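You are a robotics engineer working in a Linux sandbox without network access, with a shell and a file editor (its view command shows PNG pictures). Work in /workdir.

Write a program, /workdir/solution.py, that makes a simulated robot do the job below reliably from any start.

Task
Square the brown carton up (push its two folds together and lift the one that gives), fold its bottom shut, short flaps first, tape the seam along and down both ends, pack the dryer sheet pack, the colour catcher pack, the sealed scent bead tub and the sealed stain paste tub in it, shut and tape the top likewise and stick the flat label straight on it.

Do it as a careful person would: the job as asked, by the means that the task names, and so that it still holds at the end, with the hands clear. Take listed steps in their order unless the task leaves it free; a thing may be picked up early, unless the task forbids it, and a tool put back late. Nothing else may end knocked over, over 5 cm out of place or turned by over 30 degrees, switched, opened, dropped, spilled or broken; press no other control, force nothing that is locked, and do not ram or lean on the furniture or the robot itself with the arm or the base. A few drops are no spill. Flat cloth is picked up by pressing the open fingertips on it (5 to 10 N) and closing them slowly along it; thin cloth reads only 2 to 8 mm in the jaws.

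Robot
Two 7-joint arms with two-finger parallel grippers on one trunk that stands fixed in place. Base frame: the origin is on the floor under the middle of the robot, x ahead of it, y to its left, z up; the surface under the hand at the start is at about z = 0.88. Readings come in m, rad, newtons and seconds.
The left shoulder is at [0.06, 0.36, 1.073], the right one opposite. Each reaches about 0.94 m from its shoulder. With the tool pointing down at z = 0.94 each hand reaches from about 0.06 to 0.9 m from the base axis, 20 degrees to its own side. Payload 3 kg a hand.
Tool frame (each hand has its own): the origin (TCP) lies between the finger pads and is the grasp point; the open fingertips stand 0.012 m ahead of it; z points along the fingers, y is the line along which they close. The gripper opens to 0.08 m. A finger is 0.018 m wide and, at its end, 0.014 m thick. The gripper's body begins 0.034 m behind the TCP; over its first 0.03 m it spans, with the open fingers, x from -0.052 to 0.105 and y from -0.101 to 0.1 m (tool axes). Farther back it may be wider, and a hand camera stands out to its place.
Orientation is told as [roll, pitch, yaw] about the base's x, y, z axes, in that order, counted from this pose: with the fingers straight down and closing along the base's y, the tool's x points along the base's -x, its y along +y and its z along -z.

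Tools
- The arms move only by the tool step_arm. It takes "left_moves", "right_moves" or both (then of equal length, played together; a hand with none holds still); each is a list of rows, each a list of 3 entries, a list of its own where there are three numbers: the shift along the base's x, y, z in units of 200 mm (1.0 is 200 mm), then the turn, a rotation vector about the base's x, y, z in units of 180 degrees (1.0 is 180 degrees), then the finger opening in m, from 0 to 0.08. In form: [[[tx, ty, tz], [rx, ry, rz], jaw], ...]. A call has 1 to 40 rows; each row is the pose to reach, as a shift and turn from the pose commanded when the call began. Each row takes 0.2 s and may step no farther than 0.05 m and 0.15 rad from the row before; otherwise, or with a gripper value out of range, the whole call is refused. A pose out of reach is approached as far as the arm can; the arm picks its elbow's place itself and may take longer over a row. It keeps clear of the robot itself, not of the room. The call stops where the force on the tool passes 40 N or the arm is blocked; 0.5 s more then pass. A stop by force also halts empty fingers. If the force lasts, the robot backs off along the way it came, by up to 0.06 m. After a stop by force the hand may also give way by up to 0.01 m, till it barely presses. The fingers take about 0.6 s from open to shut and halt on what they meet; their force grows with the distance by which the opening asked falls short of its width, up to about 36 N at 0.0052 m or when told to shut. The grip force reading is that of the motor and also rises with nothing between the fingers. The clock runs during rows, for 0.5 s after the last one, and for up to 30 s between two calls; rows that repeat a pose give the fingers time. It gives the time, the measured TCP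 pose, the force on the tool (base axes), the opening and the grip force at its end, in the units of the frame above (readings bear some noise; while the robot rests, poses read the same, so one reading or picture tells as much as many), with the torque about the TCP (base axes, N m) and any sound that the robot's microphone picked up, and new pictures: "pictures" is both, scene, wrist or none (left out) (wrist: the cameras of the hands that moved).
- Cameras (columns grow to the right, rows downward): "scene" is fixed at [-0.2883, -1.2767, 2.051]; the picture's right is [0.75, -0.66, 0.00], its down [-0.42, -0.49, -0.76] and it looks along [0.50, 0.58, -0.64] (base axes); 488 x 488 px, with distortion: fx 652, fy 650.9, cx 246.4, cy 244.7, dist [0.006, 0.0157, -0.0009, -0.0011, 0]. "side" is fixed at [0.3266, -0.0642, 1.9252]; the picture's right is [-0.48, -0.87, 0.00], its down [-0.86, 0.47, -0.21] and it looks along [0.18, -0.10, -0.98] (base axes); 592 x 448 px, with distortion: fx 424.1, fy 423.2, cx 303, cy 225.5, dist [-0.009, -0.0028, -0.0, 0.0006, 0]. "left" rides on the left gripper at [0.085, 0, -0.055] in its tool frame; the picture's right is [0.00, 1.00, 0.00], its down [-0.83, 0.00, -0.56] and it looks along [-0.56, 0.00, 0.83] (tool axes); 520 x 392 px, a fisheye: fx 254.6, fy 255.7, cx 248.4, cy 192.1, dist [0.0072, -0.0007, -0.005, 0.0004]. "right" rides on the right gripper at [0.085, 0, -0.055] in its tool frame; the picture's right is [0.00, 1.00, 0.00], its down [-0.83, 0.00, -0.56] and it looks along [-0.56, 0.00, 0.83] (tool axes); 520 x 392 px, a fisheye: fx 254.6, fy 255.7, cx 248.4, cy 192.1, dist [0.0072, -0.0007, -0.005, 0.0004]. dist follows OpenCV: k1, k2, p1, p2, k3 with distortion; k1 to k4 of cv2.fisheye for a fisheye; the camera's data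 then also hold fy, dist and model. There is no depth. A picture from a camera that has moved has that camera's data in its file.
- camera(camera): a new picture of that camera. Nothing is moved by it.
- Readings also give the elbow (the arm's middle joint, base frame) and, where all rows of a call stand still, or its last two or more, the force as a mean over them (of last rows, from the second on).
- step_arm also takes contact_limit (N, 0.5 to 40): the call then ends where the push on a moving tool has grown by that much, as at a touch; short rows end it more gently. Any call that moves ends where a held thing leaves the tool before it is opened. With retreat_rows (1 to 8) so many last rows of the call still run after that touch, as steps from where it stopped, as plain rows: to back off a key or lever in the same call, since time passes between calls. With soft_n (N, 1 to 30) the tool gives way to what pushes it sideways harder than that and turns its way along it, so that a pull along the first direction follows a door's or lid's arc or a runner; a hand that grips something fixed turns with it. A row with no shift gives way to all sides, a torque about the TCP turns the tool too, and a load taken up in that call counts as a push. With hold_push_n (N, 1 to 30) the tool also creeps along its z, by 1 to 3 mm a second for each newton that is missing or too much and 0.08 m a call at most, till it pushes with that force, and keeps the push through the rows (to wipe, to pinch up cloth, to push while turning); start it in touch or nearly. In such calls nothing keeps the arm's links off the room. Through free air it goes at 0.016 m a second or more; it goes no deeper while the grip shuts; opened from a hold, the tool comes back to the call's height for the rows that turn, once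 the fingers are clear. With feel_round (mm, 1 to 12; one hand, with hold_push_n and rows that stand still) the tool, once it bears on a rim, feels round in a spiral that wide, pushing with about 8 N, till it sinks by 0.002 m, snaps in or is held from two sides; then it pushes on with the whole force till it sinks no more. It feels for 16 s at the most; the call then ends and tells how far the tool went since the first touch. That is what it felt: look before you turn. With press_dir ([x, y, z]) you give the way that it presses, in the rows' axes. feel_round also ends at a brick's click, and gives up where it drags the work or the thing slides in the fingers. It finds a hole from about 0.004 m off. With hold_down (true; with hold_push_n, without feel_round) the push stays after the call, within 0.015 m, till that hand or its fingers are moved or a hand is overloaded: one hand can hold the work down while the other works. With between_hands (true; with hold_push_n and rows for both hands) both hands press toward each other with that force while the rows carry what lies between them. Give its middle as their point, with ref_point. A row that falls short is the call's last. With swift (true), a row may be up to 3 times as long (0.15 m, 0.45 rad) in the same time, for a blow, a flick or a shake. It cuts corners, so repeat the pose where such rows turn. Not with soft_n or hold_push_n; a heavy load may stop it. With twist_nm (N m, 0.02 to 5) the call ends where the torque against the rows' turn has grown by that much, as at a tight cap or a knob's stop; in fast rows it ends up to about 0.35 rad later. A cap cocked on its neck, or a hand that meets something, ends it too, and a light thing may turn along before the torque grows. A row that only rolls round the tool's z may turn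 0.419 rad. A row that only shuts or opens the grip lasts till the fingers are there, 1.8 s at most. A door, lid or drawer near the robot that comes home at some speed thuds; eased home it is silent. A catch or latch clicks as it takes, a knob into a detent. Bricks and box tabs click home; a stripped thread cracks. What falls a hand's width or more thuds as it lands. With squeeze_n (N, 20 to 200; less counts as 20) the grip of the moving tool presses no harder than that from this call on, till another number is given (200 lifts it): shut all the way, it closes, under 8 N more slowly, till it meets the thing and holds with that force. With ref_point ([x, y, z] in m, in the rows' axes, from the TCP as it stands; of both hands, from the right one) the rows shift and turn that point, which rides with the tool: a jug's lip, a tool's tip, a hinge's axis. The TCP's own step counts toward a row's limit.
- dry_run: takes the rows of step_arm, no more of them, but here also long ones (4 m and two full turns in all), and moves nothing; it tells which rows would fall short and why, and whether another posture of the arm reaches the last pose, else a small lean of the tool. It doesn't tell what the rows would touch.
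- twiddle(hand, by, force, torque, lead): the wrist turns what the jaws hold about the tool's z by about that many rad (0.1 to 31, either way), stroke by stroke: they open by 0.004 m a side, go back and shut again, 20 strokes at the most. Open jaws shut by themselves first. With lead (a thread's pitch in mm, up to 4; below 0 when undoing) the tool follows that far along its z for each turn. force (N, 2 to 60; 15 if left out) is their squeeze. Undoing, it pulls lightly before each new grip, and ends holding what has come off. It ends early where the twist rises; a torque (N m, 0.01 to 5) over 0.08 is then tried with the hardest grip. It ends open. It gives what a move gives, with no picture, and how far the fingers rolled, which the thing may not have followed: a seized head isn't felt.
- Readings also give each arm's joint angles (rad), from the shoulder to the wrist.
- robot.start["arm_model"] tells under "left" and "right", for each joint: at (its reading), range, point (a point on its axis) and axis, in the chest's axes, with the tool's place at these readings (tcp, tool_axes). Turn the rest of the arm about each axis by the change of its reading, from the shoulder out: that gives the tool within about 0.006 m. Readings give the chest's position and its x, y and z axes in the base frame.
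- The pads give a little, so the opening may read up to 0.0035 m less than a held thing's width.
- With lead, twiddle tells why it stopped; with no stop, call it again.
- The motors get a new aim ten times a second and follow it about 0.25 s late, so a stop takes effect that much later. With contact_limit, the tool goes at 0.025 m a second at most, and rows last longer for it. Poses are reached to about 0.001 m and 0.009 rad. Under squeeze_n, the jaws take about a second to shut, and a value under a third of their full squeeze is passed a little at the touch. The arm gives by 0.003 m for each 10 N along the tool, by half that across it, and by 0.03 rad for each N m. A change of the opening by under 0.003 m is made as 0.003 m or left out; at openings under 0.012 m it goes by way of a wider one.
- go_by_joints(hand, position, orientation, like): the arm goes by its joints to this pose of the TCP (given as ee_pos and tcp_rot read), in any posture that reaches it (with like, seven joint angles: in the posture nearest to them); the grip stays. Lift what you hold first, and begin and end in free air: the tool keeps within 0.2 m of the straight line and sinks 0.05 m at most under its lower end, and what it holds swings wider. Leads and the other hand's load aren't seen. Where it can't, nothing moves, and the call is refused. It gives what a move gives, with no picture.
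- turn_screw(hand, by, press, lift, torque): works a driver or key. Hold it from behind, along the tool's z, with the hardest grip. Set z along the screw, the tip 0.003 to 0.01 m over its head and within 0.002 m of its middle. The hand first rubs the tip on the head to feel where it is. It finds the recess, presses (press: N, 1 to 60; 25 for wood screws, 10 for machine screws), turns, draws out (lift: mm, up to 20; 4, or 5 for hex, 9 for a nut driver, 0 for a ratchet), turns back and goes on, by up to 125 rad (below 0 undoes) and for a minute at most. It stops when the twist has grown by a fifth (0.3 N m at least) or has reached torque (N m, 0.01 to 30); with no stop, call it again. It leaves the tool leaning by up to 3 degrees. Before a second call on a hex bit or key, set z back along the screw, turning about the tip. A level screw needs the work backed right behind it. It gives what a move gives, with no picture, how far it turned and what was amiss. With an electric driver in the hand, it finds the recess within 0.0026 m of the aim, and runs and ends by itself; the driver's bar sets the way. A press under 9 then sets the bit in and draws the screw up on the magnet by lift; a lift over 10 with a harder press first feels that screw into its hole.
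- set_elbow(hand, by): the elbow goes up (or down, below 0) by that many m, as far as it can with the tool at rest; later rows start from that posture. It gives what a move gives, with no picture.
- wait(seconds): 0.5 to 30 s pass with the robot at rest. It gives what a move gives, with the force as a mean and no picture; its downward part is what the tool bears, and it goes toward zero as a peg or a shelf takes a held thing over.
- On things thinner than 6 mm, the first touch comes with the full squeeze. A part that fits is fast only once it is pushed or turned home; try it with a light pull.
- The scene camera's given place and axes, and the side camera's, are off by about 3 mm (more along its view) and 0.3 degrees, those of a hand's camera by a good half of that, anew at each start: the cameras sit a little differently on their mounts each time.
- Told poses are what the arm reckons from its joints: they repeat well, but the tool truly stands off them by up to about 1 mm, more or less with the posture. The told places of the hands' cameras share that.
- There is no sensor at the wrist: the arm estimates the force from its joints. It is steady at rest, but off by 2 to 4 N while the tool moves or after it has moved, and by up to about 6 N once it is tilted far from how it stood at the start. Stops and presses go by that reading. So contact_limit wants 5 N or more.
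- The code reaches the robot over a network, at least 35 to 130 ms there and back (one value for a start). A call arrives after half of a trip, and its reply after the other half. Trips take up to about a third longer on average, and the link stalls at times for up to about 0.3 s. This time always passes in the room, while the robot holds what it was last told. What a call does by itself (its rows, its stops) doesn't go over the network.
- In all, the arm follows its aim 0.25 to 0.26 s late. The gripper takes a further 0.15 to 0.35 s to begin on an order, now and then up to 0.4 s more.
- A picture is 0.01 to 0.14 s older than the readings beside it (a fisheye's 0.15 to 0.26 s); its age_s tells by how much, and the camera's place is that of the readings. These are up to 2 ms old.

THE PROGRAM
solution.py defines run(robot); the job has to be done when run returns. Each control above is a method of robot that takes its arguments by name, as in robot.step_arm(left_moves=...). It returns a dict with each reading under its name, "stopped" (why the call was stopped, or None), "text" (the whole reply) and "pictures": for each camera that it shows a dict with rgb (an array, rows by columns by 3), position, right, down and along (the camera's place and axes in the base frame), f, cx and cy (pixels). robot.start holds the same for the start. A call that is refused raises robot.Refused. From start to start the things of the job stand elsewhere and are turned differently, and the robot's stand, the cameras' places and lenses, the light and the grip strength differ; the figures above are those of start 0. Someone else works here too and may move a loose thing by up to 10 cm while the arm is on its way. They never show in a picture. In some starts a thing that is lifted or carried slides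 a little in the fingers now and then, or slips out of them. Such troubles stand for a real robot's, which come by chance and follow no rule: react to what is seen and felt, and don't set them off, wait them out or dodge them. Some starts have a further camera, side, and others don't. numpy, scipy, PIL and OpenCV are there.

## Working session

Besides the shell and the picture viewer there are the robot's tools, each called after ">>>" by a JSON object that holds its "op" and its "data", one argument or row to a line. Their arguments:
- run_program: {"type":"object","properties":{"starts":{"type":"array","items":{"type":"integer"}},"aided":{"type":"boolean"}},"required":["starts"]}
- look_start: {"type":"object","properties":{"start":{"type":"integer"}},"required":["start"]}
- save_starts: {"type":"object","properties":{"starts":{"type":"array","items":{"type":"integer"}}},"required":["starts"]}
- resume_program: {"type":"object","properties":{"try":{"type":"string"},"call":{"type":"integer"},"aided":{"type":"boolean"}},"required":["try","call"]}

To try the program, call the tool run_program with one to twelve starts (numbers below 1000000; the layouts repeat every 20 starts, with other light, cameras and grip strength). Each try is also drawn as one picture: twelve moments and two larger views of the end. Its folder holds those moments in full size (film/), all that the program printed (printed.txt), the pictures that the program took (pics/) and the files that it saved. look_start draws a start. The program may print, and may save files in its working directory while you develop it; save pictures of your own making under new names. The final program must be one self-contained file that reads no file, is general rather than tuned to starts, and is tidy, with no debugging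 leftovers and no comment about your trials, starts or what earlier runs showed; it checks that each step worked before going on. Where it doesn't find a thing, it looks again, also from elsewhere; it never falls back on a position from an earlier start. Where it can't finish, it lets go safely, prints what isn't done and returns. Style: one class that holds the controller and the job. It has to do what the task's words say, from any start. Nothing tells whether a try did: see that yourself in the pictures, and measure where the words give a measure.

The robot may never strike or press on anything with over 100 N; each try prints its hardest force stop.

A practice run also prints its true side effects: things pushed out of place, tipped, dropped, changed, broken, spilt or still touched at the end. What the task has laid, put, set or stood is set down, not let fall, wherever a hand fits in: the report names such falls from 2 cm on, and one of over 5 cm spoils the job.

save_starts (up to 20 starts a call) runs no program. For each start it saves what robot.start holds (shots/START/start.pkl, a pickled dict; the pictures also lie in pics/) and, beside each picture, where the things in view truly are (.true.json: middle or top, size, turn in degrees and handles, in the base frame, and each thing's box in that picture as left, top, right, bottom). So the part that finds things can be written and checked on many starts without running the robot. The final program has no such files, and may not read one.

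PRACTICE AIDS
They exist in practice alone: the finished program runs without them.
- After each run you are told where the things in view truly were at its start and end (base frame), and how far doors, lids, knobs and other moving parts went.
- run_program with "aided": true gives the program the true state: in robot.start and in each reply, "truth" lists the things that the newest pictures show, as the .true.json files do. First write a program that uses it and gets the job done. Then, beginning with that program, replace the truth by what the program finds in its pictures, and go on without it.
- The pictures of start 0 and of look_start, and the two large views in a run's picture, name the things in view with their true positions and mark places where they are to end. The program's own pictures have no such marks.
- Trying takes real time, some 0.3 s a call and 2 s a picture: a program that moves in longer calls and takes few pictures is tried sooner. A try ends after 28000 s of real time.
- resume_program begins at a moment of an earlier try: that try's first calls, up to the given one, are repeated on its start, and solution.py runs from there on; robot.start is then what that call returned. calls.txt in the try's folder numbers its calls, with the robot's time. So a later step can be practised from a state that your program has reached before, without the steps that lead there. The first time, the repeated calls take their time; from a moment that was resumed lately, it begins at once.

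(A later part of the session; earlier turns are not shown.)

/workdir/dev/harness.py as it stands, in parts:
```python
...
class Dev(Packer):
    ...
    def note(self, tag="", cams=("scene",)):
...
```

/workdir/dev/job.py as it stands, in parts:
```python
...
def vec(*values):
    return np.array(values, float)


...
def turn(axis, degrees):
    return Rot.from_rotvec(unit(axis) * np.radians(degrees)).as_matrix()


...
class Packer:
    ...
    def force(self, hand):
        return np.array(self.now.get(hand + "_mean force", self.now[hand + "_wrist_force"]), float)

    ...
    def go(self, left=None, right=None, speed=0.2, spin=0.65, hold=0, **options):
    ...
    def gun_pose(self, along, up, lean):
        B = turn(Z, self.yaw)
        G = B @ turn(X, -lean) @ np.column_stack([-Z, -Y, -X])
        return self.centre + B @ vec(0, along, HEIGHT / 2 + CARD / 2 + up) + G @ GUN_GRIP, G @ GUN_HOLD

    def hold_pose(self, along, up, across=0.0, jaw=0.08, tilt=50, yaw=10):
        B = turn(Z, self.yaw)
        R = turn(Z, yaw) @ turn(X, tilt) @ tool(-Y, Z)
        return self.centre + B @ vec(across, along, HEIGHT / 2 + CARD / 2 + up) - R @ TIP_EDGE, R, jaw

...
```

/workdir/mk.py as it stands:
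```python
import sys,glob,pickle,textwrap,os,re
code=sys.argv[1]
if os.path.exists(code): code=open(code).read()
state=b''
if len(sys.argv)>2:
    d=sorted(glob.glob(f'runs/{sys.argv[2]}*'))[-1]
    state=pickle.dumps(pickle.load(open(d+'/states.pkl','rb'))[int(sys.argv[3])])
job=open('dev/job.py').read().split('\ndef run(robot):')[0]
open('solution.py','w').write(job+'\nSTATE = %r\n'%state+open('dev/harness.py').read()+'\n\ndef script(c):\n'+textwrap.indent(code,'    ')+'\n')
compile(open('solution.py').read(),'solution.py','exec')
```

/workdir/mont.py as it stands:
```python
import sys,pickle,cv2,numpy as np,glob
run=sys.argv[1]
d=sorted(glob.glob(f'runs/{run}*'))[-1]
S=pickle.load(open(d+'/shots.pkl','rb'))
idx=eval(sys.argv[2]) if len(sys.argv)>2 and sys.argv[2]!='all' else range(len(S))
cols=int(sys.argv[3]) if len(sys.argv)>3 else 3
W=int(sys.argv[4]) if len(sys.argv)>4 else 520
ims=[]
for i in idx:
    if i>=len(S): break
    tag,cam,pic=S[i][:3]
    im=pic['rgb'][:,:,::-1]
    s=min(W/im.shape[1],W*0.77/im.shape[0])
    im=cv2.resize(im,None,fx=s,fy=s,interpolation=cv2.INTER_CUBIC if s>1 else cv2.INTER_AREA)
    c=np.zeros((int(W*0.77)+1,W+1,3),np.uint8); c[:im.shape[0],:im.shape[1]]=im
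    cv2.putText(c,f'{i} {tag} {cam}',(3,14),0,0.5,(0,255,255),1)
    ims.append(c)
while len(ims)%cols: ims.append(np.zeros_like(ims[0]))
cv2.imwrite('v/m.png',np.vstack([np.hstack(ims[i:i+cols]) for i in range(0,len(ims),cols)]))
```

View /workdir/v/m.png

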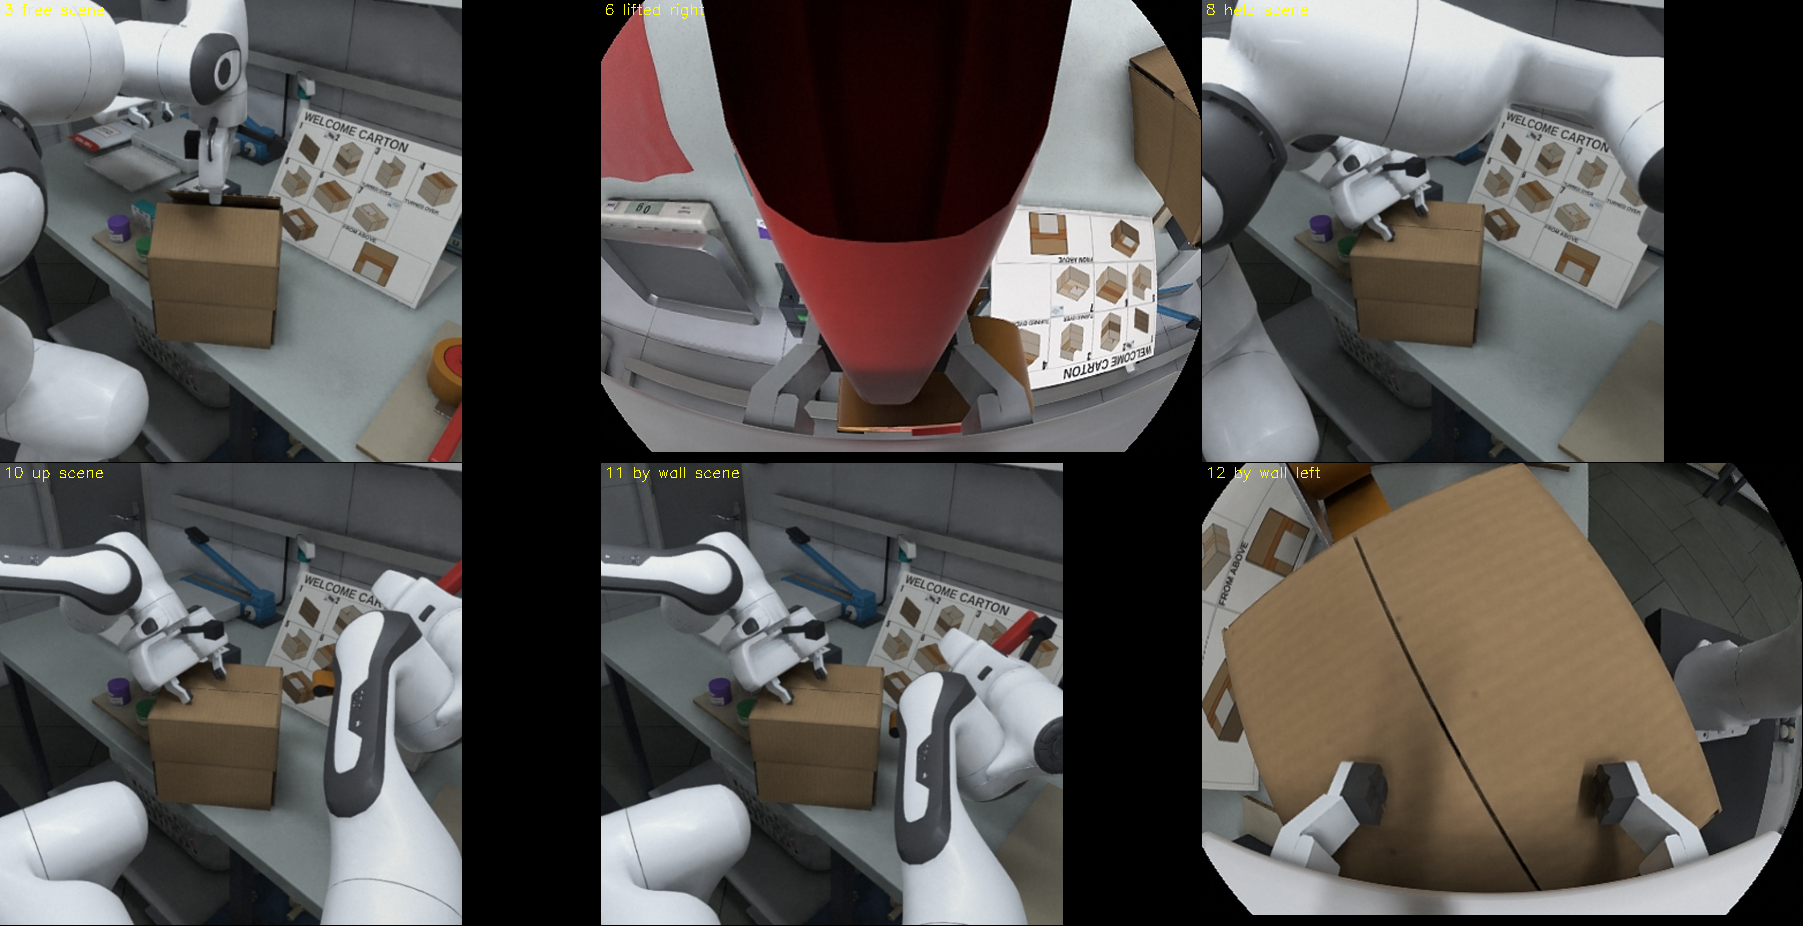

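```bash
cd /workdir && cat > /tmp/s.py <<'E'
def g(tag,*pts,cams=("scene",),speed=0.03):
    c.go(right=[c.gun_pose(*p) for p in pts],speed=speed); c.note("%s T %s"%(tag,c.now["right_torque"]),cams); print("     ",np.round(c.now["right_joint angles"],2))
g("in",(-0.115,-0.06,-35))
g("wall",(-0.115,-0.03,-35))
g("wall",(-0.115,-0.002,-35),cams=("left",))
g("corner",(-0.119,0.004,-35),(-0.116,0.012,-35),(-0.108,0.015,-30),(-0.098,0.013,-20),(-0.094,0.011,-10),(-0.05,0.010,-5),cams=("left",))
c.go(left=[c.hold_pose(0.03,0.04),c.hold_pose(0.14,0.1,0.2,yaw=-20)])
g("top",(0.09,0.010,15),speed=0.06,cams=("scene","left"))
g("lean",(0.1,0.012,25),(0.112,0.016,45),speed=0.06)
c.go(left=[c.hold_pose(0.0,0.04,0.12,0.02,yaw=-45),c.hold_pose(-0.03,0.03,0.05,0.02,yaw=-45)]); c.state()
c.go(left=c.hold_pose(-0.03,-0.01,0.05,0.02,yaw=-45),speed=0.04); c.note("held")
g("corner",(0.120,0.012,45),(0.122,0.002,45),(0.115,-0.004,45))
g("wall",(0.115,-0.058,45),cams=("scene","right")); c.state()
g("off",(0.14,-0.058,45),(0.16,0.06,20),speed=0.08)
E
python3 mk.py /tmp/s.py 041 110
```

```text
(no output)
```

>>> {"op": "resume_program", "data": {
  "try": "041_start11",
  "call": 110,
  "aided": true
}}

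```text
start 11: the program ran to its end; ended at 207 s after 24 calls; force stops 2, the hardest at 40 N; side effects: welcome tape is still touched; welcome back bottom is still touched; picture: runs/042_start11/film.png
truly, at the start (base frame, m): brown carton middle [0.553, -0.233, 0.882], turned -89.0 degrees; dryer sheet pack middle [0.52, 0.075, 0.917], turned -90.0 degrees; brown carton inside top [0.513, -0.234, 0.976], turned -89.0 degrees; colour catcher pack middle [0.52, -0.035, 0.915], turned -90.0 degrees; sealed scent bead tub middle [0.44, 0.075, 0.916], turned -90.0 degrees; sealed stain paste tub middle [0.44, -0.035, 0.912], turned -90.0 degrees; flat label middle [0.64, 0.02, 0.967], turned -90.0 degrees; label feeder middle [0.666, 0.02, 0.929], turned -90.0 degrees; supplies work board middle [0.565, 0.02, 0.886], turned -90.0 degrees; brown carton back bottom flap middle [0.464, -0.42, 0.892], turned to 0.0 degrees (shut 90.0, open 0.0); brown carton back wall middle [0.557, -0.418, 0.892], turned to 178.0 degrees (shut 90.0, open 0.0); brown carton right bottom flap middle [0.469, -0.433, 0.885], turned to -0.0 degrees (shut 90.0, open 0.0); brown carton right wall middle [0.557, -0.431, 0.885], turned to 2.0 degrees (shut 90.0, open 0.0); brown carton back top flap middle [0.65, -0.416, 0.892], turned to 0.0 degrees (shut 90.0, open 0.0); brown carton right top flap middle [0.646, -0.429, 0.885], turned to -0.0 degrees (shut 90.0, open 0.0); brown carton front bottom flap middle [0.46, -0.235, 0.882], turned to 0.0 degrees (shut 90.0, open 0.0)
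truly, at the end (base frame, m): brown carton middle [0.376, -0.316, 1.019], turned -52.0 degrees; dryer sheet pack middle [0.52, 0.075, 0.917], turned -90.0 degrees; brown carton inside top [0.45, -0.258, 1.059], turned -52.0 degrees; colour catcher pack middle [0.52, -0.035, 0.915], turned -90.0 degrees; sealed scent bead tub middle [0.44, 0.075, 0.916], turned -90.0 degrees; sealed stain paste tub middle [0.44, -0.035, 0.912], turned -90.0 degrees; flat label middle [0.64, 0.02, 0.967], turned -90.0 degrees; brown carton back bottom flap middle [0.488, -0.229, 1.064], turned to 90.2 degrees (shut 90.0, open 0.0); brown carton back wall middle [0.524, -0.2, 1.019], turned to 90.1 degrees (shut 90.0, open 0.0); brown carton right bottom flap middle [0.487, -0.305, 1.061], turned to 90.0 degrees (shut 90.0, open 0.0); red tape gun middle [0.346, -0.111, 1.202], turned -34.0 degrees; brown carton left bottom flap middle [0.413, -0.211, 1.061], turned to 90.0 degrees (shut 90.0, open 0.0); brown carton front bottom flap middle [0.413, -0.287, 1.064], turned to 90.2 degrees (shut 90.0, open 0.0); brown carton right wall middle [0.516, -0.342, 1.019], turned to 89.9 degrees (shut 90.0, open 0.0); brown carton left wall middle [0.384, -0.174, 1.019], turned to 89.9 degrees (shut 90.0, open 0.0); brown carton back top flap middle [0.524, -0.2, 0.926], turned to 0.3 degrees (shut 90.0, open 0.0)
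truly, parts that move: brown carton back bottom flap turns from 90 (shut) to 0 (open) degrees: 0 at the start, 0 to 90.3 on the way, 90.2 at the end; brown carton back wall turns from 90 (shut) to 0 (open) degrees: 178 at the start, 88.1 to 178 on the way, 90.1 at the end; brown carton right bottom flap turns from 90 (shut) to 0 (open) degrees: -0 at the start, -0 to 90 on the way, 90 at the end; brown carton right wall turns from 90 (shut) to 0 (open) degrees: 2 at the start, 2 to 91.9 on the way, 89.9 at the end; brown carton back top flap turns from 90 (shut) to 0 (open) degrees: 0 at the start, -2.4 to 1.9 on the way, 0.3 at the end; brown carton right top flap turns from 90 (shut) to 0 (open) degrees: -0 at the start, -0 to -0 on the way, -0 at the end; brown carton front bottom flap turns from 90 (shut) to 0 (open) degrees: 0 at the start, 0 to 90.3 on the way, 90.2 at the end; brown carton left bottom flap turns from 90 (shut) to 0 (open) degrees: 89.8 at the start, 87.6 to 90 on the way, 90 at the end
lean T [0.03, 0.25, 0.06] [0.376, -0.311, 1.019] -52.0 90 a=89.9 bB=90 fB=90 lB=90 rB=90 F [ 0. -1.  1.] [ 2. -4. -3.] err [0 0 0] [1 1 0] gun [47. 18. -0.] 0.022
      [ 0.17 -1.16  0.44  2.99 -0.76 -0.27 -2.81]
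   [125] the left forearm leant on something, up to 18 N | stopped in row 7 (right hand): the force on the tool passed its limit at 40 N (the readings are from after the stop); the commanded pose is now the measured one
[125]  t=200.1
     l p=[ 0.5374 -0.1987  1.1175] F=[1.4, -1.0, 3.0] T=[0.09, 0.14, 0.08] w=0.0202 q=[-1.92 -0.89  2.09  1.05  1.39  1.82  1.24]
     r p=[ 0.3173 -0.0775  1.2376] F=[0.5, -4.0, -3.1] T=[0.12, 0.39, 0.23] w=0.0220 q=[ 0.16 -1.16  0.44  3.   -0.76 -0.3  -2.82]
   [126] the left forearm leant on something, up to 23 N
[127] held [0.372, -0.318, 1.019] -52.0 90 a=89.9 bB=90 bt=-2 fB=90 lB=90 rB=90 F [-2.  3. 16.] [-11. -22. -12.] err [ 1  3 10] [-7 -5 -1] gun [50. 18. -7.] 0.022
   [128] the left forearm leant on something, up to 19 N | stopped in row 2 (right hand): the force on the tool passed its limit at 40 N (the readings are from after the stop); the commanded pose is now the measured one
[129] corner T [0.22, 0.42, 0.57] [0.374, -0.316, 1.019] -52.0 90 a=89.9 bB=90 fB=90 lB=90 rB=90 F [-1. -1.  3.] [ 1. -9. -2.] err [ 1  3 11] [0 0 0] gun [50. 17. -7.] 0.022
      [ 0.13 -1.18  0.43  3.04 -0.76 -0.4  -2.83]
   [130] right hand out of reach, approached as far as the arm can: row 4 (row 4: the arm would meet the robot's body; short by 0.005 m and 0.0 rad) | the left forearm leant on something, up to 15 N
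[132] wall T [1.04, 0.05, 1.04] [0.376, -0.316, 1.019] -52.0 90 a=89.9 bB=90 fB=90 lB=90 rB=90 F [-1. -1.  4.] [ -4. -14.   1.] err [ 2  3 10] [0 0 0] gun [50. 17. -7.] 0.022
      [-0.11 -1.26  0.52  3.   -1.   -0.6  -2.5 ]
[132]  t=205.9
     l p=[ 0.5137 -0.2388  1.0817] F=[-1.0, -1.0, 4.5] T=[0.02, 0.02, -0.07] w=0.0202 q=[-1.88 -0.88  2.21  1.09  1.34  1.69  1.25]
     r p=[ 0.3089 -0.0815  1.2266] F=[-4.1, -14.2, 0.6] T=[1.04, 0.05, 1.04] w=0.0220 q=[-0.11 -1.26  0.52  3.   -1.   -0.6  -2.5 ]
   [133] right hand out of reach, approached as far as the arm can: row 1 (row 1: the arm would meet the robot's body; short by 0.014 m and 0.017 rad) | the left forearm leant on something, up to 13 N
[134] off T [1.07, 0.13, 1.1] [0.376, -0.316, 1.019] -52.0 90 a=89.9 bB=90 fB=90 lB=90 rB=90 F [-1. -1.  4.] [ -4. -15.   1.] err [ 2  3 10] [0 0 0] gun [50. 17. -7.] 0.022
      [-0.11 -1.26  0.52  3.   -1.   -0.6  -2.5 ]
```

```bash
cd /workdir && head -16 runs/042_start11/printed.txt | cut -c1-250; python3 mont.py 042 all 4 450
```

```text
[112] in T [-0.58, -0.27, 0.12] [0.379, -0.308, 1.019] -52.0 90 a=89.9 bB=90 fB=90 lB=90 rB=90 F [-2. -1. 20.] [ 4. -7. -3.] err [ 1  2 10] [ 1 -2  0] gun [47. 18. -0.] 0.022
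      [ 1.25 -1.51 -1.45  2.42 -0.62  0.34 -3.38]
   [113] heard: rip
[114] wall T [-0.6, -0.43, -0.09] [0.379, -0.308, 1.019] -52.0 90 a=89.9 bB=90 fB=90 lB=90 rB=90 F [-2. -1. 20.] [ 2. -6. -4.] err [ 1  2 10] [ 1 -1  0] gun [47. 18.  0.] 0.022
      [ 1.26 -1.48 -1.39  2.4  -0.6   0.37 -3.34]
   [115] heard: rip
[116] wall T [-0.65, -0.19, 0.16] [0.379, -0.308, 1.019] -52.0 90 a=89.9 bB=90 fB=90 lB=90 rB=90 F [-2. -0. 20.] [ 4. -7. -3.] err [ 1  2 10] [ 1 -1  0] gun [47. 18. -0.] 0.022
      [ 1.27 -1.47 -1.34  2.37 -0.58  0.4  -3.3 ]
   [117] heard: rip, rip, rip
[118] corner T [0.43, 0.28, 0.2] [0.379, -0.308, 1.019] -52.0 90 a=89.9 bB=90 fB=90 lB=90 rB=90 F [-1. -2. 20.] [ 4. -5.  9.] err [ 1  2 10] [ 0 -1  4] gun [47. 17. -1.] 0.022
      [ 1.07 -1.22 -1.06  2.67 -0.79  0.14 -3.22]
   [120] heard: rip, rip, rip
[122] top T [-0.15, -0.02, 0.07] [0.369, -0.305, 1.021] -52.0 89 a=89.9 bB=90 fB=90 lB=90 rB=90 F [-1. -2.  2.] [ 0. -4.  8.] err [1 0 0] [ 1 -1  4] gun [47. 17. -1.] 0.022
      [ 0.55 -0.98 -0.27  2.93 -0.86 -0.18 -2.83]
   [123] heard: rip
[124] lean T [0.03, 0.25, 0.06] [0.376, -0.311, 1.019] -52.0 90 a=89.9 bB=90 fB=90 lB=90 rB=90 F [ 0. -1.  1.] [ 2. -4. -3.] err [0 0 0] [1 1 0] gun [47. 18. -0.] 0.022
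```

View /workdir/v/m.png

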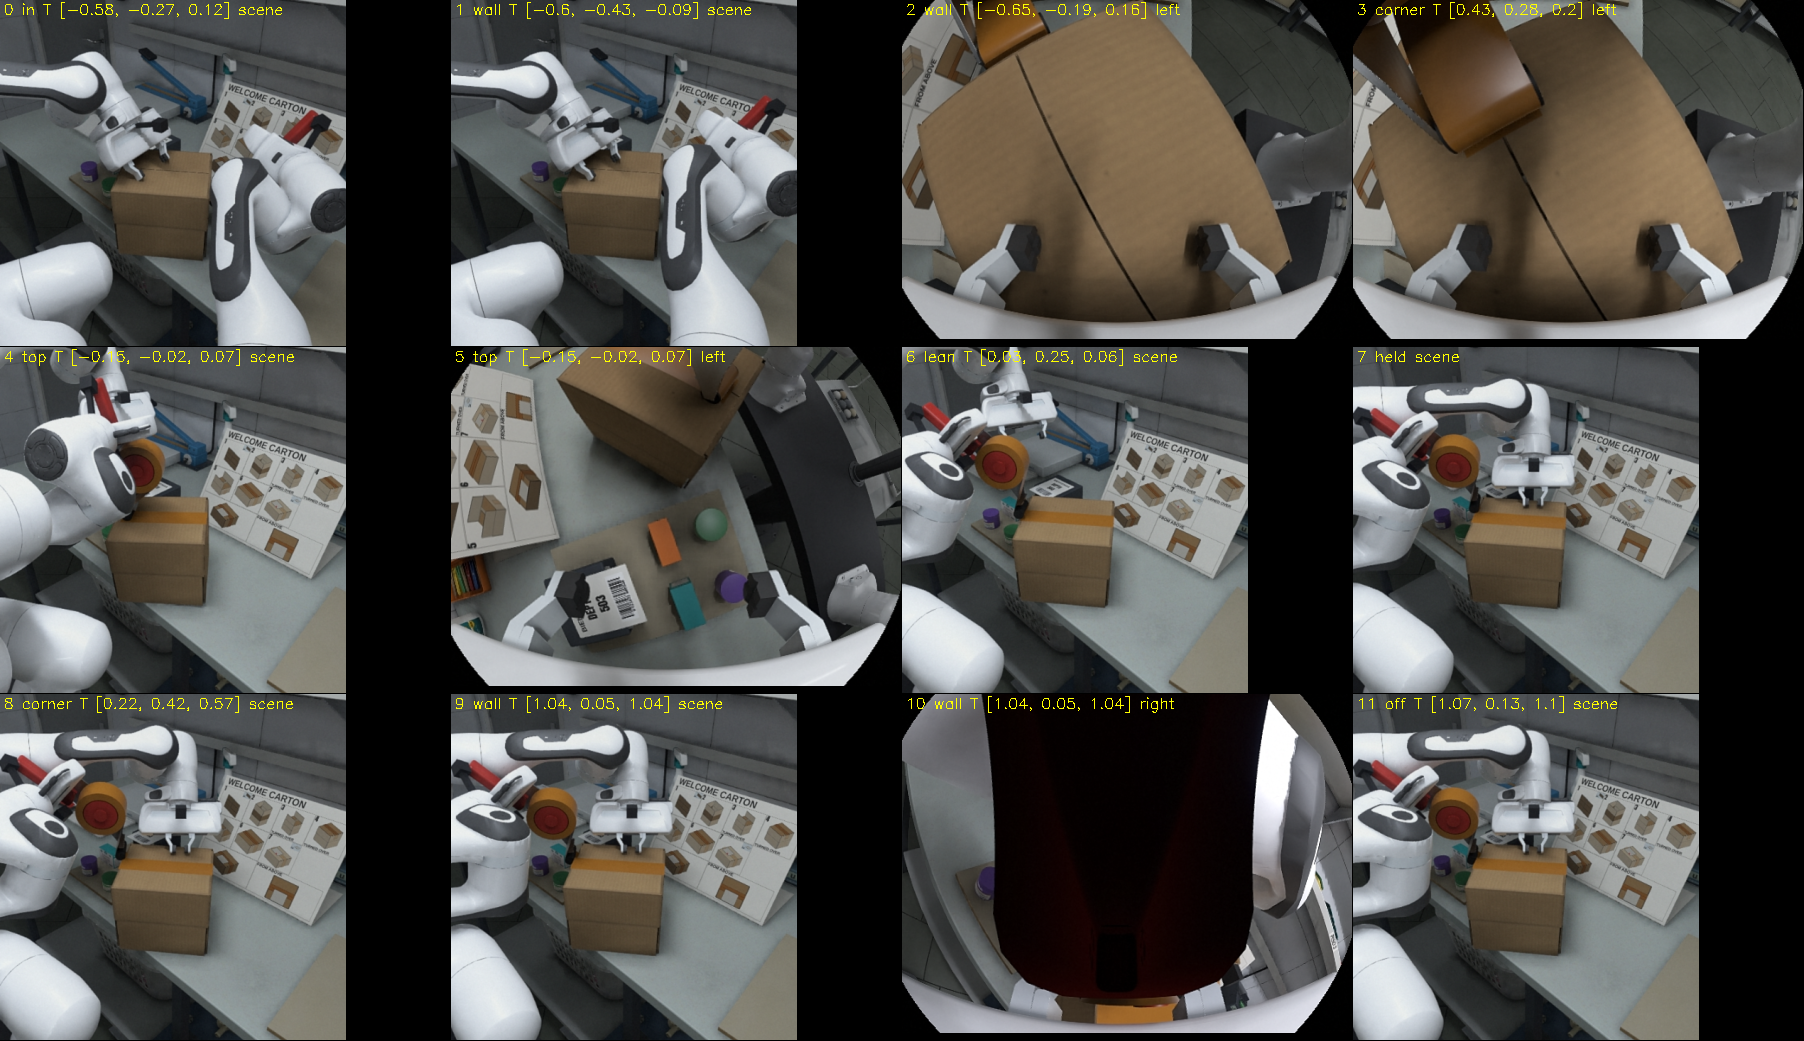

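```bash
cd /workdir
cat > /tmp/s.py <<'E'
def g(tag,*pts,cams=(),speed=0.05):
    c.go(right=[c.gun_pose(*p) for p in pts],speed=speed); c.note("%s T %s"%(tag,c.now["right_torque"]),cams)
c.go(left=[c.hold_pose(0.03,0.04),c.hold_pose(0.14,0.1,0.2,yaw=-20)])
g("top",(0.0,0.010,0))
g("off",(0.0,0.13,0))
c0=c.centre.copy(); B=turn(Z,c.yaw)
c.centre=c0+B@vec(0.015,0,0)
g("second",(-0.07,0.03,0),(-0.07,0.010,0),(0.04,0.010,0))
g("off",(0.04,0.13,0),cams=("scene",))
c.centre=c0+B@vec(-0.03,0,0)
g("third",(0.0,0.03,0),(0.0,0.010,0),(0.08,0.010,0))
g("off",(0.0,0.13,0),(-0.2,0.13,0),cams=("scene",),speed=0.15)
c.centre=c0
c.go(left=[c.hold_pose(0.03,0.1)]); c.note("look",("left",))
E
python3 mk.py /tmp/s.py 042 118
```

```text
(no output)
```

>>> {"op": "resume_program", "data": {
  "try": "042_start11",
  "call": 118,
  "aided": true
}}

```text
start 11: the program ran to its end; ended at 215 s after 11 calls; force stops 0; side effects: welcome tape is still touched; picture: runs/043_start11/film.png
truly, at the start (base frame, m): brown carton middle [0.553, -0.233, 0.882], turned -89.0 degrees; dryer sheet pack middle [0.52, 0.075, 0.917], turned -90.0 degrees; brown carton inside top [0.513, -0.234, 0.976], turned -89.0 degrees; colour catcher pack middle [0.52, -0.035, 0.915], turned -90.0 degrees; sealed scent bead tub middle [0.44, 0.075, 0.916], turned -90.0 degrees; sealed stain paste tub middle [0.44, -0.035, 0.912], turned -90.0 degrees; flat label middle [0.64, 0.02, 0.967], turned -90.0 degrees; label feeder middle [0.666, 0.02, 0.929], turned -90.0 degrees; supplies work board middle [0.565, 0.02, 0.886], turned -90.0 degrees; brown carton back bottom flap middle [0.464, -0.42, 0.892], turned to 0.0 degrees (shut 90.0, open 0.0); brown carton back wall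 middle [0.557, -0.418, 0.892], turned to 178.0 degrees (shut 90.0, open 0.0); brown carton right bottom flap middle [0.469, -0.433, 0.885], turned to -0.0 degrees (shut 90.0, open 0.0); brown carton right wall middle [0.557, -0.431, 0.885], turned to 2.0 degrees (shut 90.0, open 0.0); brown carton back top flap middle [0.65, -0.416, 0.892], turned to 0.0 degrees (shut 90.0, open 0.0); brown carton right top flap middle [0.646, -0.429, 0.885], turned to -0.0 degrees (shut 90.0, open 0.0); brown carton front bottom flap middle [0.46, -0.235, 0.882], turned to 0.0 degrees (shut 90.0, open 0.0)
truly, at the end (base frame, m): brown carton middle [0.378, -0.312, 1.019], turned -52.0 degrees; dryer sheet pack middle [0.52, 0.075, 0.917], turned -90.0 degrees; brown carton inside top [0.453, -0.254, 1.059], turned -52.0 degrees; colour catcher pack middle [0.52, -0.035, 0.915], turned -90.0 degrees; sealed scent bead tub middle [0.44, 0.075, 0.916], turned -90.0 degrees; sealed stain paste tub middle [0.44, -0.035, 0.912], turned -90.0 degrees; flat label middle [0.64, 0.02, 0.967], turned -90.0 degrees; red tape gun middle [0.585, -0.466, 1.335], turned -107.0 degrees; brown carton left bottom flap middle [0.416, -0.207, 1.061], turned to 90.0 degrees (shut 90.0, open 0.0); brown carton back bottom flap middle [0.49, -0.225, 1.064], turned to 90.2 degrees (shut 90.0, open 0.0); brown carton front bottom flap middle [0.415, -0.283, 1.064], turned to 90.3 degrees (shut 90.0, open 0.0); brown carton right bottom flap middle [0.49, -0.301, 1.061], turned to 90.0 degrees (shut 90.0, open 0.0); brown carton left wall middle [0.387, -0.17, 1.019], turned to 89.9 degrees (shut 90.0, open 0.0); brown carton back wall middle [0.527, -0.196, 1.019], turned to 90.1 degrees (shut 90.0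, open 0.0); brown carton right wall middle [0.519, -0.338, 1.019], turned to 89.9 degrees (shut 90.0, open 0.0); brown carton left top flap middle [0.387, -0.17, 0.93], turned to -0.0 degrees (shut 90.0, open 0.0)
truly, parts that move: brown carton back bottom flap turns from 90 (shut) to 0 (open) degrees: 0 at the start, 0 to 90.3 on the way, 90.2 at the end; brown carton back wall turns from 90 (shut) to 0 (open) degrees: 178 at the start, 90.1 to 178 on the way, 90.1 at the end; brown carton right bottom flap turns from 90 (shut) to 0 (open) degrees: -0 at the start, -0 to 90 on the way, 90 at the end; brown carton right wall turns from 90 (shut) to 0 (open) degrees: 2 at the start, 2 to 89.9 on the way, 89.9 at the end; brown carton back top flap turns from 90 (shut) to 0 (open) degrees: 0 at the start, 0 to 0 on the way, 0 at the end; brown carton right top flap turns from 90 (shut) to 0 (open) degrees: -0 at the start, -0 to -0 on the way, -0 at the end; brown carton front bottom flap turns from 90 (shut) to 0 (open) degrees: 0 at the start, 0 to 90.3 on the way, 90.3 at the end; brown carton left bottom flap turns from 90 (shut) to 0 (open) degrees: 90 at the start, 90 to 90 on the way, 90 at the end
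   [120] heard: rip
[120] top T [0.15, 0.42, 0.25] None None None a=0.0  F [-1. -2.  1.] [ 2. -6. 11.] err [-1 -1  0] [ 0 -1  4]
   [121] heard: snap
[121] off T [0.13, 0.08, 0.03] None None None a=0.0  F [-1. -2.  1.] [-1. -4. -4.] err [ 0 -1  0] [1 0 0]
[122] second T [0.15, 0.23, 0.24] None None None a=0.0  F [-0. -1.  1.] [ 3. -5. 10.] err [ 0 -1  0] [ 0 -1  4]
[124] off T [-0.18, 0.28, 0.01] [0.376, -0.31, 1.019] -52.0 90 a=89.9 bB=90 fB=90 lB=90 rB=90 F [-0. -0.  1.] [ 1. -2. -2.] err [ 0 -1  0] [1 0 1] gun [47. 18. -0.] 0.022
[125] third T [0.41, 0.12, 0.2] None None None a=0.0  F [ 0. -2.  0.] [ 3. -4.  4.] err [ 0 -1  0] [ 1 -1  4]
[127] off T [-0.08, 0.17, -0.14] [0.378, -0.312, 1.019] -52.0 90 a=89.9 bB=90 fB=90 lB=90 rB=90 F [ 0. -2. -0.] [-1. -3. -3.] err [ 0 -1  0] [2 0 0] gun [47. 18.  0.] 0.022
[129] look [0.378, -0.312, 1.019] -52.0 90 a=89.9 bB=90 fB=90 lB=90 rB=90 F [-2. -0. -1.] [ 1. -3. -3.] err [ 0 -1  0] [1 0 0] gun [47. 17. -0.] 0.022
```

```bash
cd /workdir && python3 mont.py 043 all 3 650
```

```text
(no output)
```

View /workdir/v/m.png

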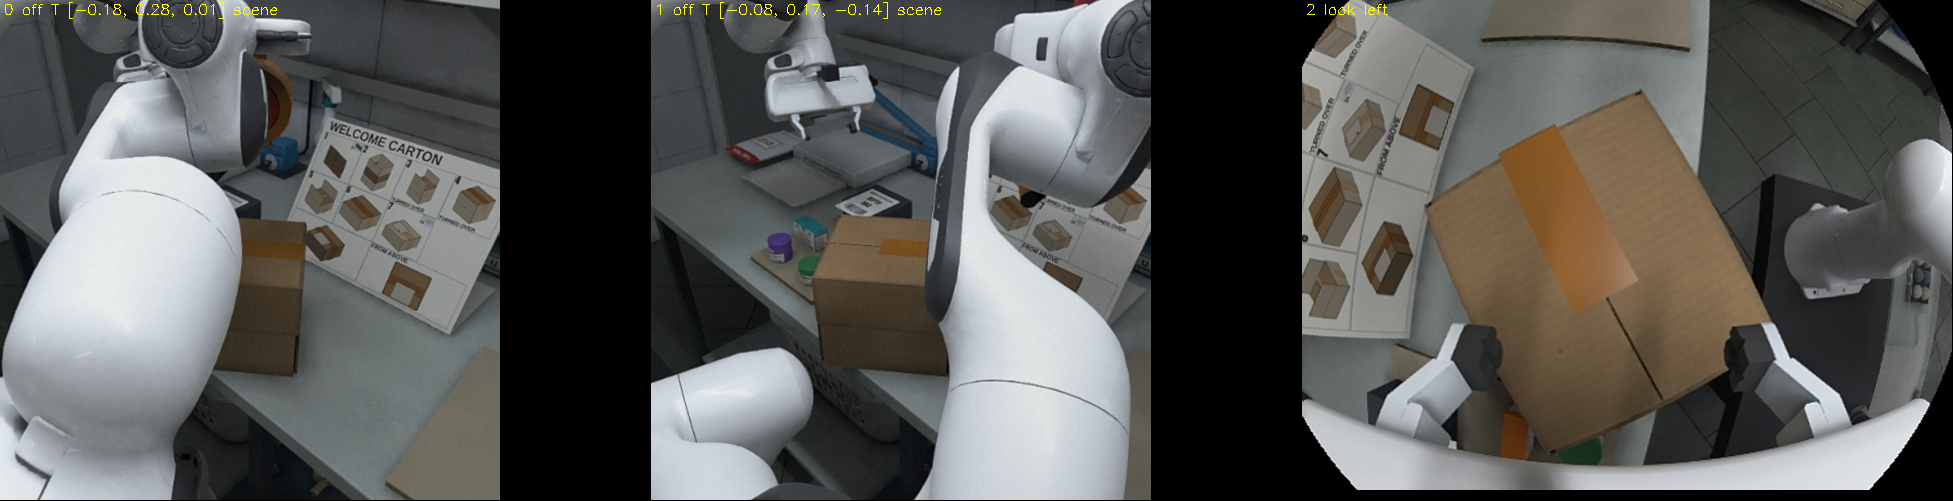

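```bash
cd /workdir && cut -c1-120 runs/038_start11/printed.txt | head -30; cat > /tmp/s.py <<'E'
def g(tag,*pts,cams=(),speed=0.08):
    c.go(right=[c.gun_pose(*p) for p in pts],speed=speed); print(tag,np.round(c.force("right")))
    if cams: c.note(tag,cams)
c.find_carton()
c0=c.centre.copy(); B=turn(Z,c.yaw)
c.go(left=c.hold_pose(0.17,0.08,0.06,yaw=0,tilt=35))
end=0.0
for ac in (0.012,0.008,-0.012,-0.008,0.0):
    c.centre=c0+B@vec(ac,0,0); end+=0.016
    g("pass %s"%ac,(-0.05,0.03,0),(-0.05,0.010,0),(end,0.010,0))
    g("off",(-0.05,0.13,0),cams=("left",))
E
python3 mk.py /tmp/s.py 043 121
```

```text
   [180] heard: rip
[180] top None None None a=0.0  F [-2. -4. -1.] [ 0. -4.  3.] err [-1  0  0] [-1  0  2]
[182] corner None None None a=0.0  F [-1. -2. -1.] [-0. -4. -4.] err [ 0 -1  0] [-1  0 -1]
[184] wall [0.409, -0.325, 1.019] -93.0 90 a=90.0 bB=90 fB=90 lB=90 F [-1. -2. -1.] [ 0. -4. -2.] err [ 0 -1  0] [0 1 0]
[186] wall [0.409, -0.325, 1.019] -93.0 90 a=90.0 bB=90 fB=90 lB=90 F [-1. -2. -1.] [ 0. -4. -1.] err [ 0 -1  0] [0 0 0]
[188] wall [0.409, -0.325, 1.019] -93.0 90 a=90.0 bB=90 fB=90 lB=90 F [-1. -2. -1.] [-0. -6. -2.] err [ 0 -1  0] [-1  1 
[190] wall [0.409, -0.326, 1.019] -93.0 90 a=90.0 bB=90 fB=90 lB=90 F [-1. -2. -1.] [ 0. -5. -4.] err [ 0 -1  0] [ 0  0 
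[192] wall [0.409, -0.328, 1.019] -92.0 90 a=90.0 bB=90 fB=90 lB=90 F [-1. -2. -1.] [ 1. -5. -4.] err [ 0 -1  0] [0 0 0]
[192]  t=275.7
     l p=[0.6004 0.3492 1.1003] F=[-1.2, -2.3, -1.2] T=[-0.38, 0.17, 0.14] w=0.0799 q=[-0.1   0.33 -0.33  1.96  1.35  1.
     r p=[ 0.5086 -0.0692  1.168 ] F=[1.3, -4.6, -4.4] T=[0.68, -0.03, 0.38] w=0.0220 q=[ 0.5  -0.09  0.38  2.11 -1.07  
   [193] heard: snap
Traceback (most recent call last):
  File "solution.py", line 381, in run
    script(c)
    ~~~~~~^^^
  File "solution.py", line 400, in script
    c.go(right=[c.gun_pose(0.24,-0.03,20),c.gun_pose(0.2,0.15,0),c.gun_pose(-0.25,0.15,0)]); c.note("off")
                                                                                             ~~~~~~^^^^^^^
  File "solution.py", line 339, in note
    " ".join("%s=%.0f" % (k[:2], v) for k, v in sorted(J.items()) if k[-1] == "f" and abs(v) > 0.9),
    ~~~~~~~~^^^^^^^^^^^^^^^^^^^^^^^^^^^^^^^^^^^^^^^^^^^^^^^^^^^^^^^^^^^^^^^^^^^^^^^^^^^^^^^^^^^^^^^
  File "solution.py", line 339, in <genexpr>
    " ".join("%s=%.0f" % (k[:2], v) for k, v in sorted(J.items()) if k[-1] == "f" and abs(v) > 0.9),
                                                                     ~^^^^
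IndexError: string index out of range
```

>>> {"op": "resume_program", "data": {
  "try": "043_start11",
  "call": 121,
  "aided": true
}}

```text
start 11: the program ran to its end; ended at 230 s after 17 calls; force stops 0; side effects: welcome tape is still touched; picture: runs/044_start11/film.png
truly, at the start (base frame, m): brown carton middle [0.553, -0.233, 0.882], turned -89.0 degrees; dryer sheet pack middle [0.52, 0.075, 0.917], turned -90.0 degrees; brown carton inside top [0.513, -0.234, 0.976], turned -89.0 degrees; colour catcher pack middle [0.52, -0.035, 0.915], turned -90.0 degrees; sealed scent bead tub middle [0.44, 0.075, 0.916], turned -90.0 degrees; sealed stain paste tub middle [0.44, -0.035, 0.912], turned -90.0 degrees; flat label middle [0.64, 0.02, 0.967], turned -90.0 degrees; label feeder middle [0.666, 0.02, 0.929], turned -90.0 degrees; supplies work board middle [0.565, 0.02, 0.886], turned -90.0 degrees; brown carton back bottom flap middle [0.464, -0.42, 0.892], turned to 0.0 degrees (shut 90.0, open 0.0); brown carton back wall middle [0.557, -0.418, 0.892], turned to 178.0 degrees (shut 90.0, open 0.0); brown carton right bottom flap middle [0.469, -0.433, 0.885], turned to -0.0 degrees (shut 90.0, open 0.0); brown carton right wall middle [0.557, -0.431, 0.885], turned to 2.0 degrees (shut 90.0, open 0.0); brown carton back top flap middle [0.65, -0.416, 0.892], turned to 0.0 degrees (shut 90.0, open 0.0); brown carton right top flap middle [0.646, -0.429, 0.885], turned to -0.0 degrees (shut 90.0, open 0.0); brown carton front bottom flap middle [0.46, -0.235, 0.882], turned to 0.0 degrees (shut 90.0, open 0.0)
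truly, at the end (base frame, m): brown carton middle [0.376, -0.311, 1.019], turned -52.0 degrees; dryer sheet pack middle [0.52, 0.075, 0.917], turned -90.0 degrees; brown carton inside top [0.45, -0.253, 1.059], turned -52.0 degrees; colour catcher pack middle [0.52, -0.035, 0.915], turned -90.0 degrees; sealed scent bead tub middle [0.44, 0.075, 0.916], turned -90.0 degrees; sealed stain paste tub middle [0.44, -0.035, 0.912], turned -90.0 degrees; flat label middle [0.64, 0.02, 0.967], turned -90.0 degrees; red tape gun middle [0.513, -0.331, 1.336], turned -146.0 degrees; brown carton left bottom flap middle [0.413, -0.206, 1.061], turned to 90.0 degrees (shut 90.0, open 0.0); brown carton left wall middle [0.384, -0.169, 1.019], turned to 89.9 degrees (shut 90.0, open 0.0); brown carton back bottom flap middle [0.487, -0.224, 1.064], turned to 90.3 degrees (shut 90.0, open 0.0); brown carton back wall middle [0.524, -0.195, 1.019], turned to 90.1 degrees (shut 90.0, open 0.0); brown carton front bottom flap middle [0.413, -0.282, 1.064], turned to 90.2 degrees (shut 90.0, open 0.0); brown carton left top flap middle [0.384, -0.169, 0.93], turned to -0.0 degrees (shut 90.0, open 0.0); brown carton right bottom flap middle [0.487, -0.3, 1.061], turned to 90.0 degrees (shut 90.0, open 0.0); brown carton front top flap middle [0.376, -0.311, 0.926], turned to 1.0 degrees (shut 90.0, open 0.0)
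truly, parts that move: brown carton back bottom flap turns from 90 (shut) to 0 (open) degrees: 0 at the start, 0 to 90.3 on the way, 90.3 at the end; brown carton back wall turns from 90 (shut) to 0 (open) degrees: 178 at the start, 90.1 to 178 on the way, 90.1 at the end; brown carton right bottom flap turns from 90 (shut) to 0 (open) degrees: -0 at the start, -0 to 90 on the way, 90 at the end; brown carton right wall turns from 90 (shut) to 0 (open) degrees: 2 at the start, 2 to 89.9 on the way, 89.9 at the end; brown carton back top flap turns from 90 (shut) to 0 (open) degrees: 0 at the start, 0 to 0 on the way, 0 at the end; brown carton right top flap turns from 90 (shut) to 0 (open) degrees: -0 at the start, -0 to -0 on the way, -0 at the end; brown carton front bottom flap turns from 90 (shut) to 0 (open) degrees: 0 at the start, 0 to 90.3 on the way, 90.2 at the end; brown carton left bottom flap turns from 90 (shut) to 0 (open) degrees: 90 at the start, 90 to 90 on the way, 90 at the end
   [124] heard: rip
pass 0.012 [ 2. -4.  5.]
   [125] heard: snap
off [ 0. -6. -3.]
[126] off [0.376, -0.31, 1.019] -52.0 90 a=89.9 bB=90 fB=90 lB=90 rB=90 F [-2. -2.  0.] [ 0. -6. -3.] err [ 0 -1  0] [1 0 1] gun [47. 17. -0.] 0.022
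   [127] heard: rip, rip
pass 0.008 [ 0. -3.  7.]
   [128] heard: snap
off [ 1. -4. -5.]
[129] off [0.376, -0.31, 1.019] -52.0 90 a=89.9 bB=90 fB=90 lB=90 rB=90 F [-2. -2. -0.] [ 1. -4. -5.] err [ 0 -1  0] [1 0 0] gun [47. 18.  0.] 0.022
   [130] heard: rip, rip
pass -0.012 [ 1. -4.  7.]
   [131] heard: snap
off [ 1. -2. -4.]
[132] off [0.375, -0.311, 1.019] -52.0 90 a=89.9 bB=90 fB=90 lB=90 rB=90 F [-2. -2. -1.] [ 1. -2. -4.] err [ 0 -1  0] [1 1 0] gun [48. 18.  0.] 0.022
   [133] heard: rip, rip
pass -0.008 [ 1. -5.  6.]
   [134] heard: snap
off [ 2. -3. -4.]
[135] off [0.375, -0.311, 1.019] -52.0 90 a=89.9 bB=90 fB=90 lB=90 rB=90 F [-0. -1. -2.] [ 2. -3. -4.] err [ 0 -1  0] [1 0 1] gun [47. 18.  0.] 0.022
   [136] heard: rip, rip
pass 0.0 [ 0. -5.  8.]
   [137] heard: snap
off [ 2. -5. -3.]
[138] off [0.376, -0.311, 1.019] -52.0 90 a=89.9 bB=90 fB=90 lB=90 rB=90 F [-2. -1. -1.] [ 2. -5. -3.] err [ 0 -1  0] [1 1 1] gun [47. 17.  0.] 0.022
```

```bash
cd /workdir && python3 mont.py 044 all 3 600
```

```text
(no output)
```

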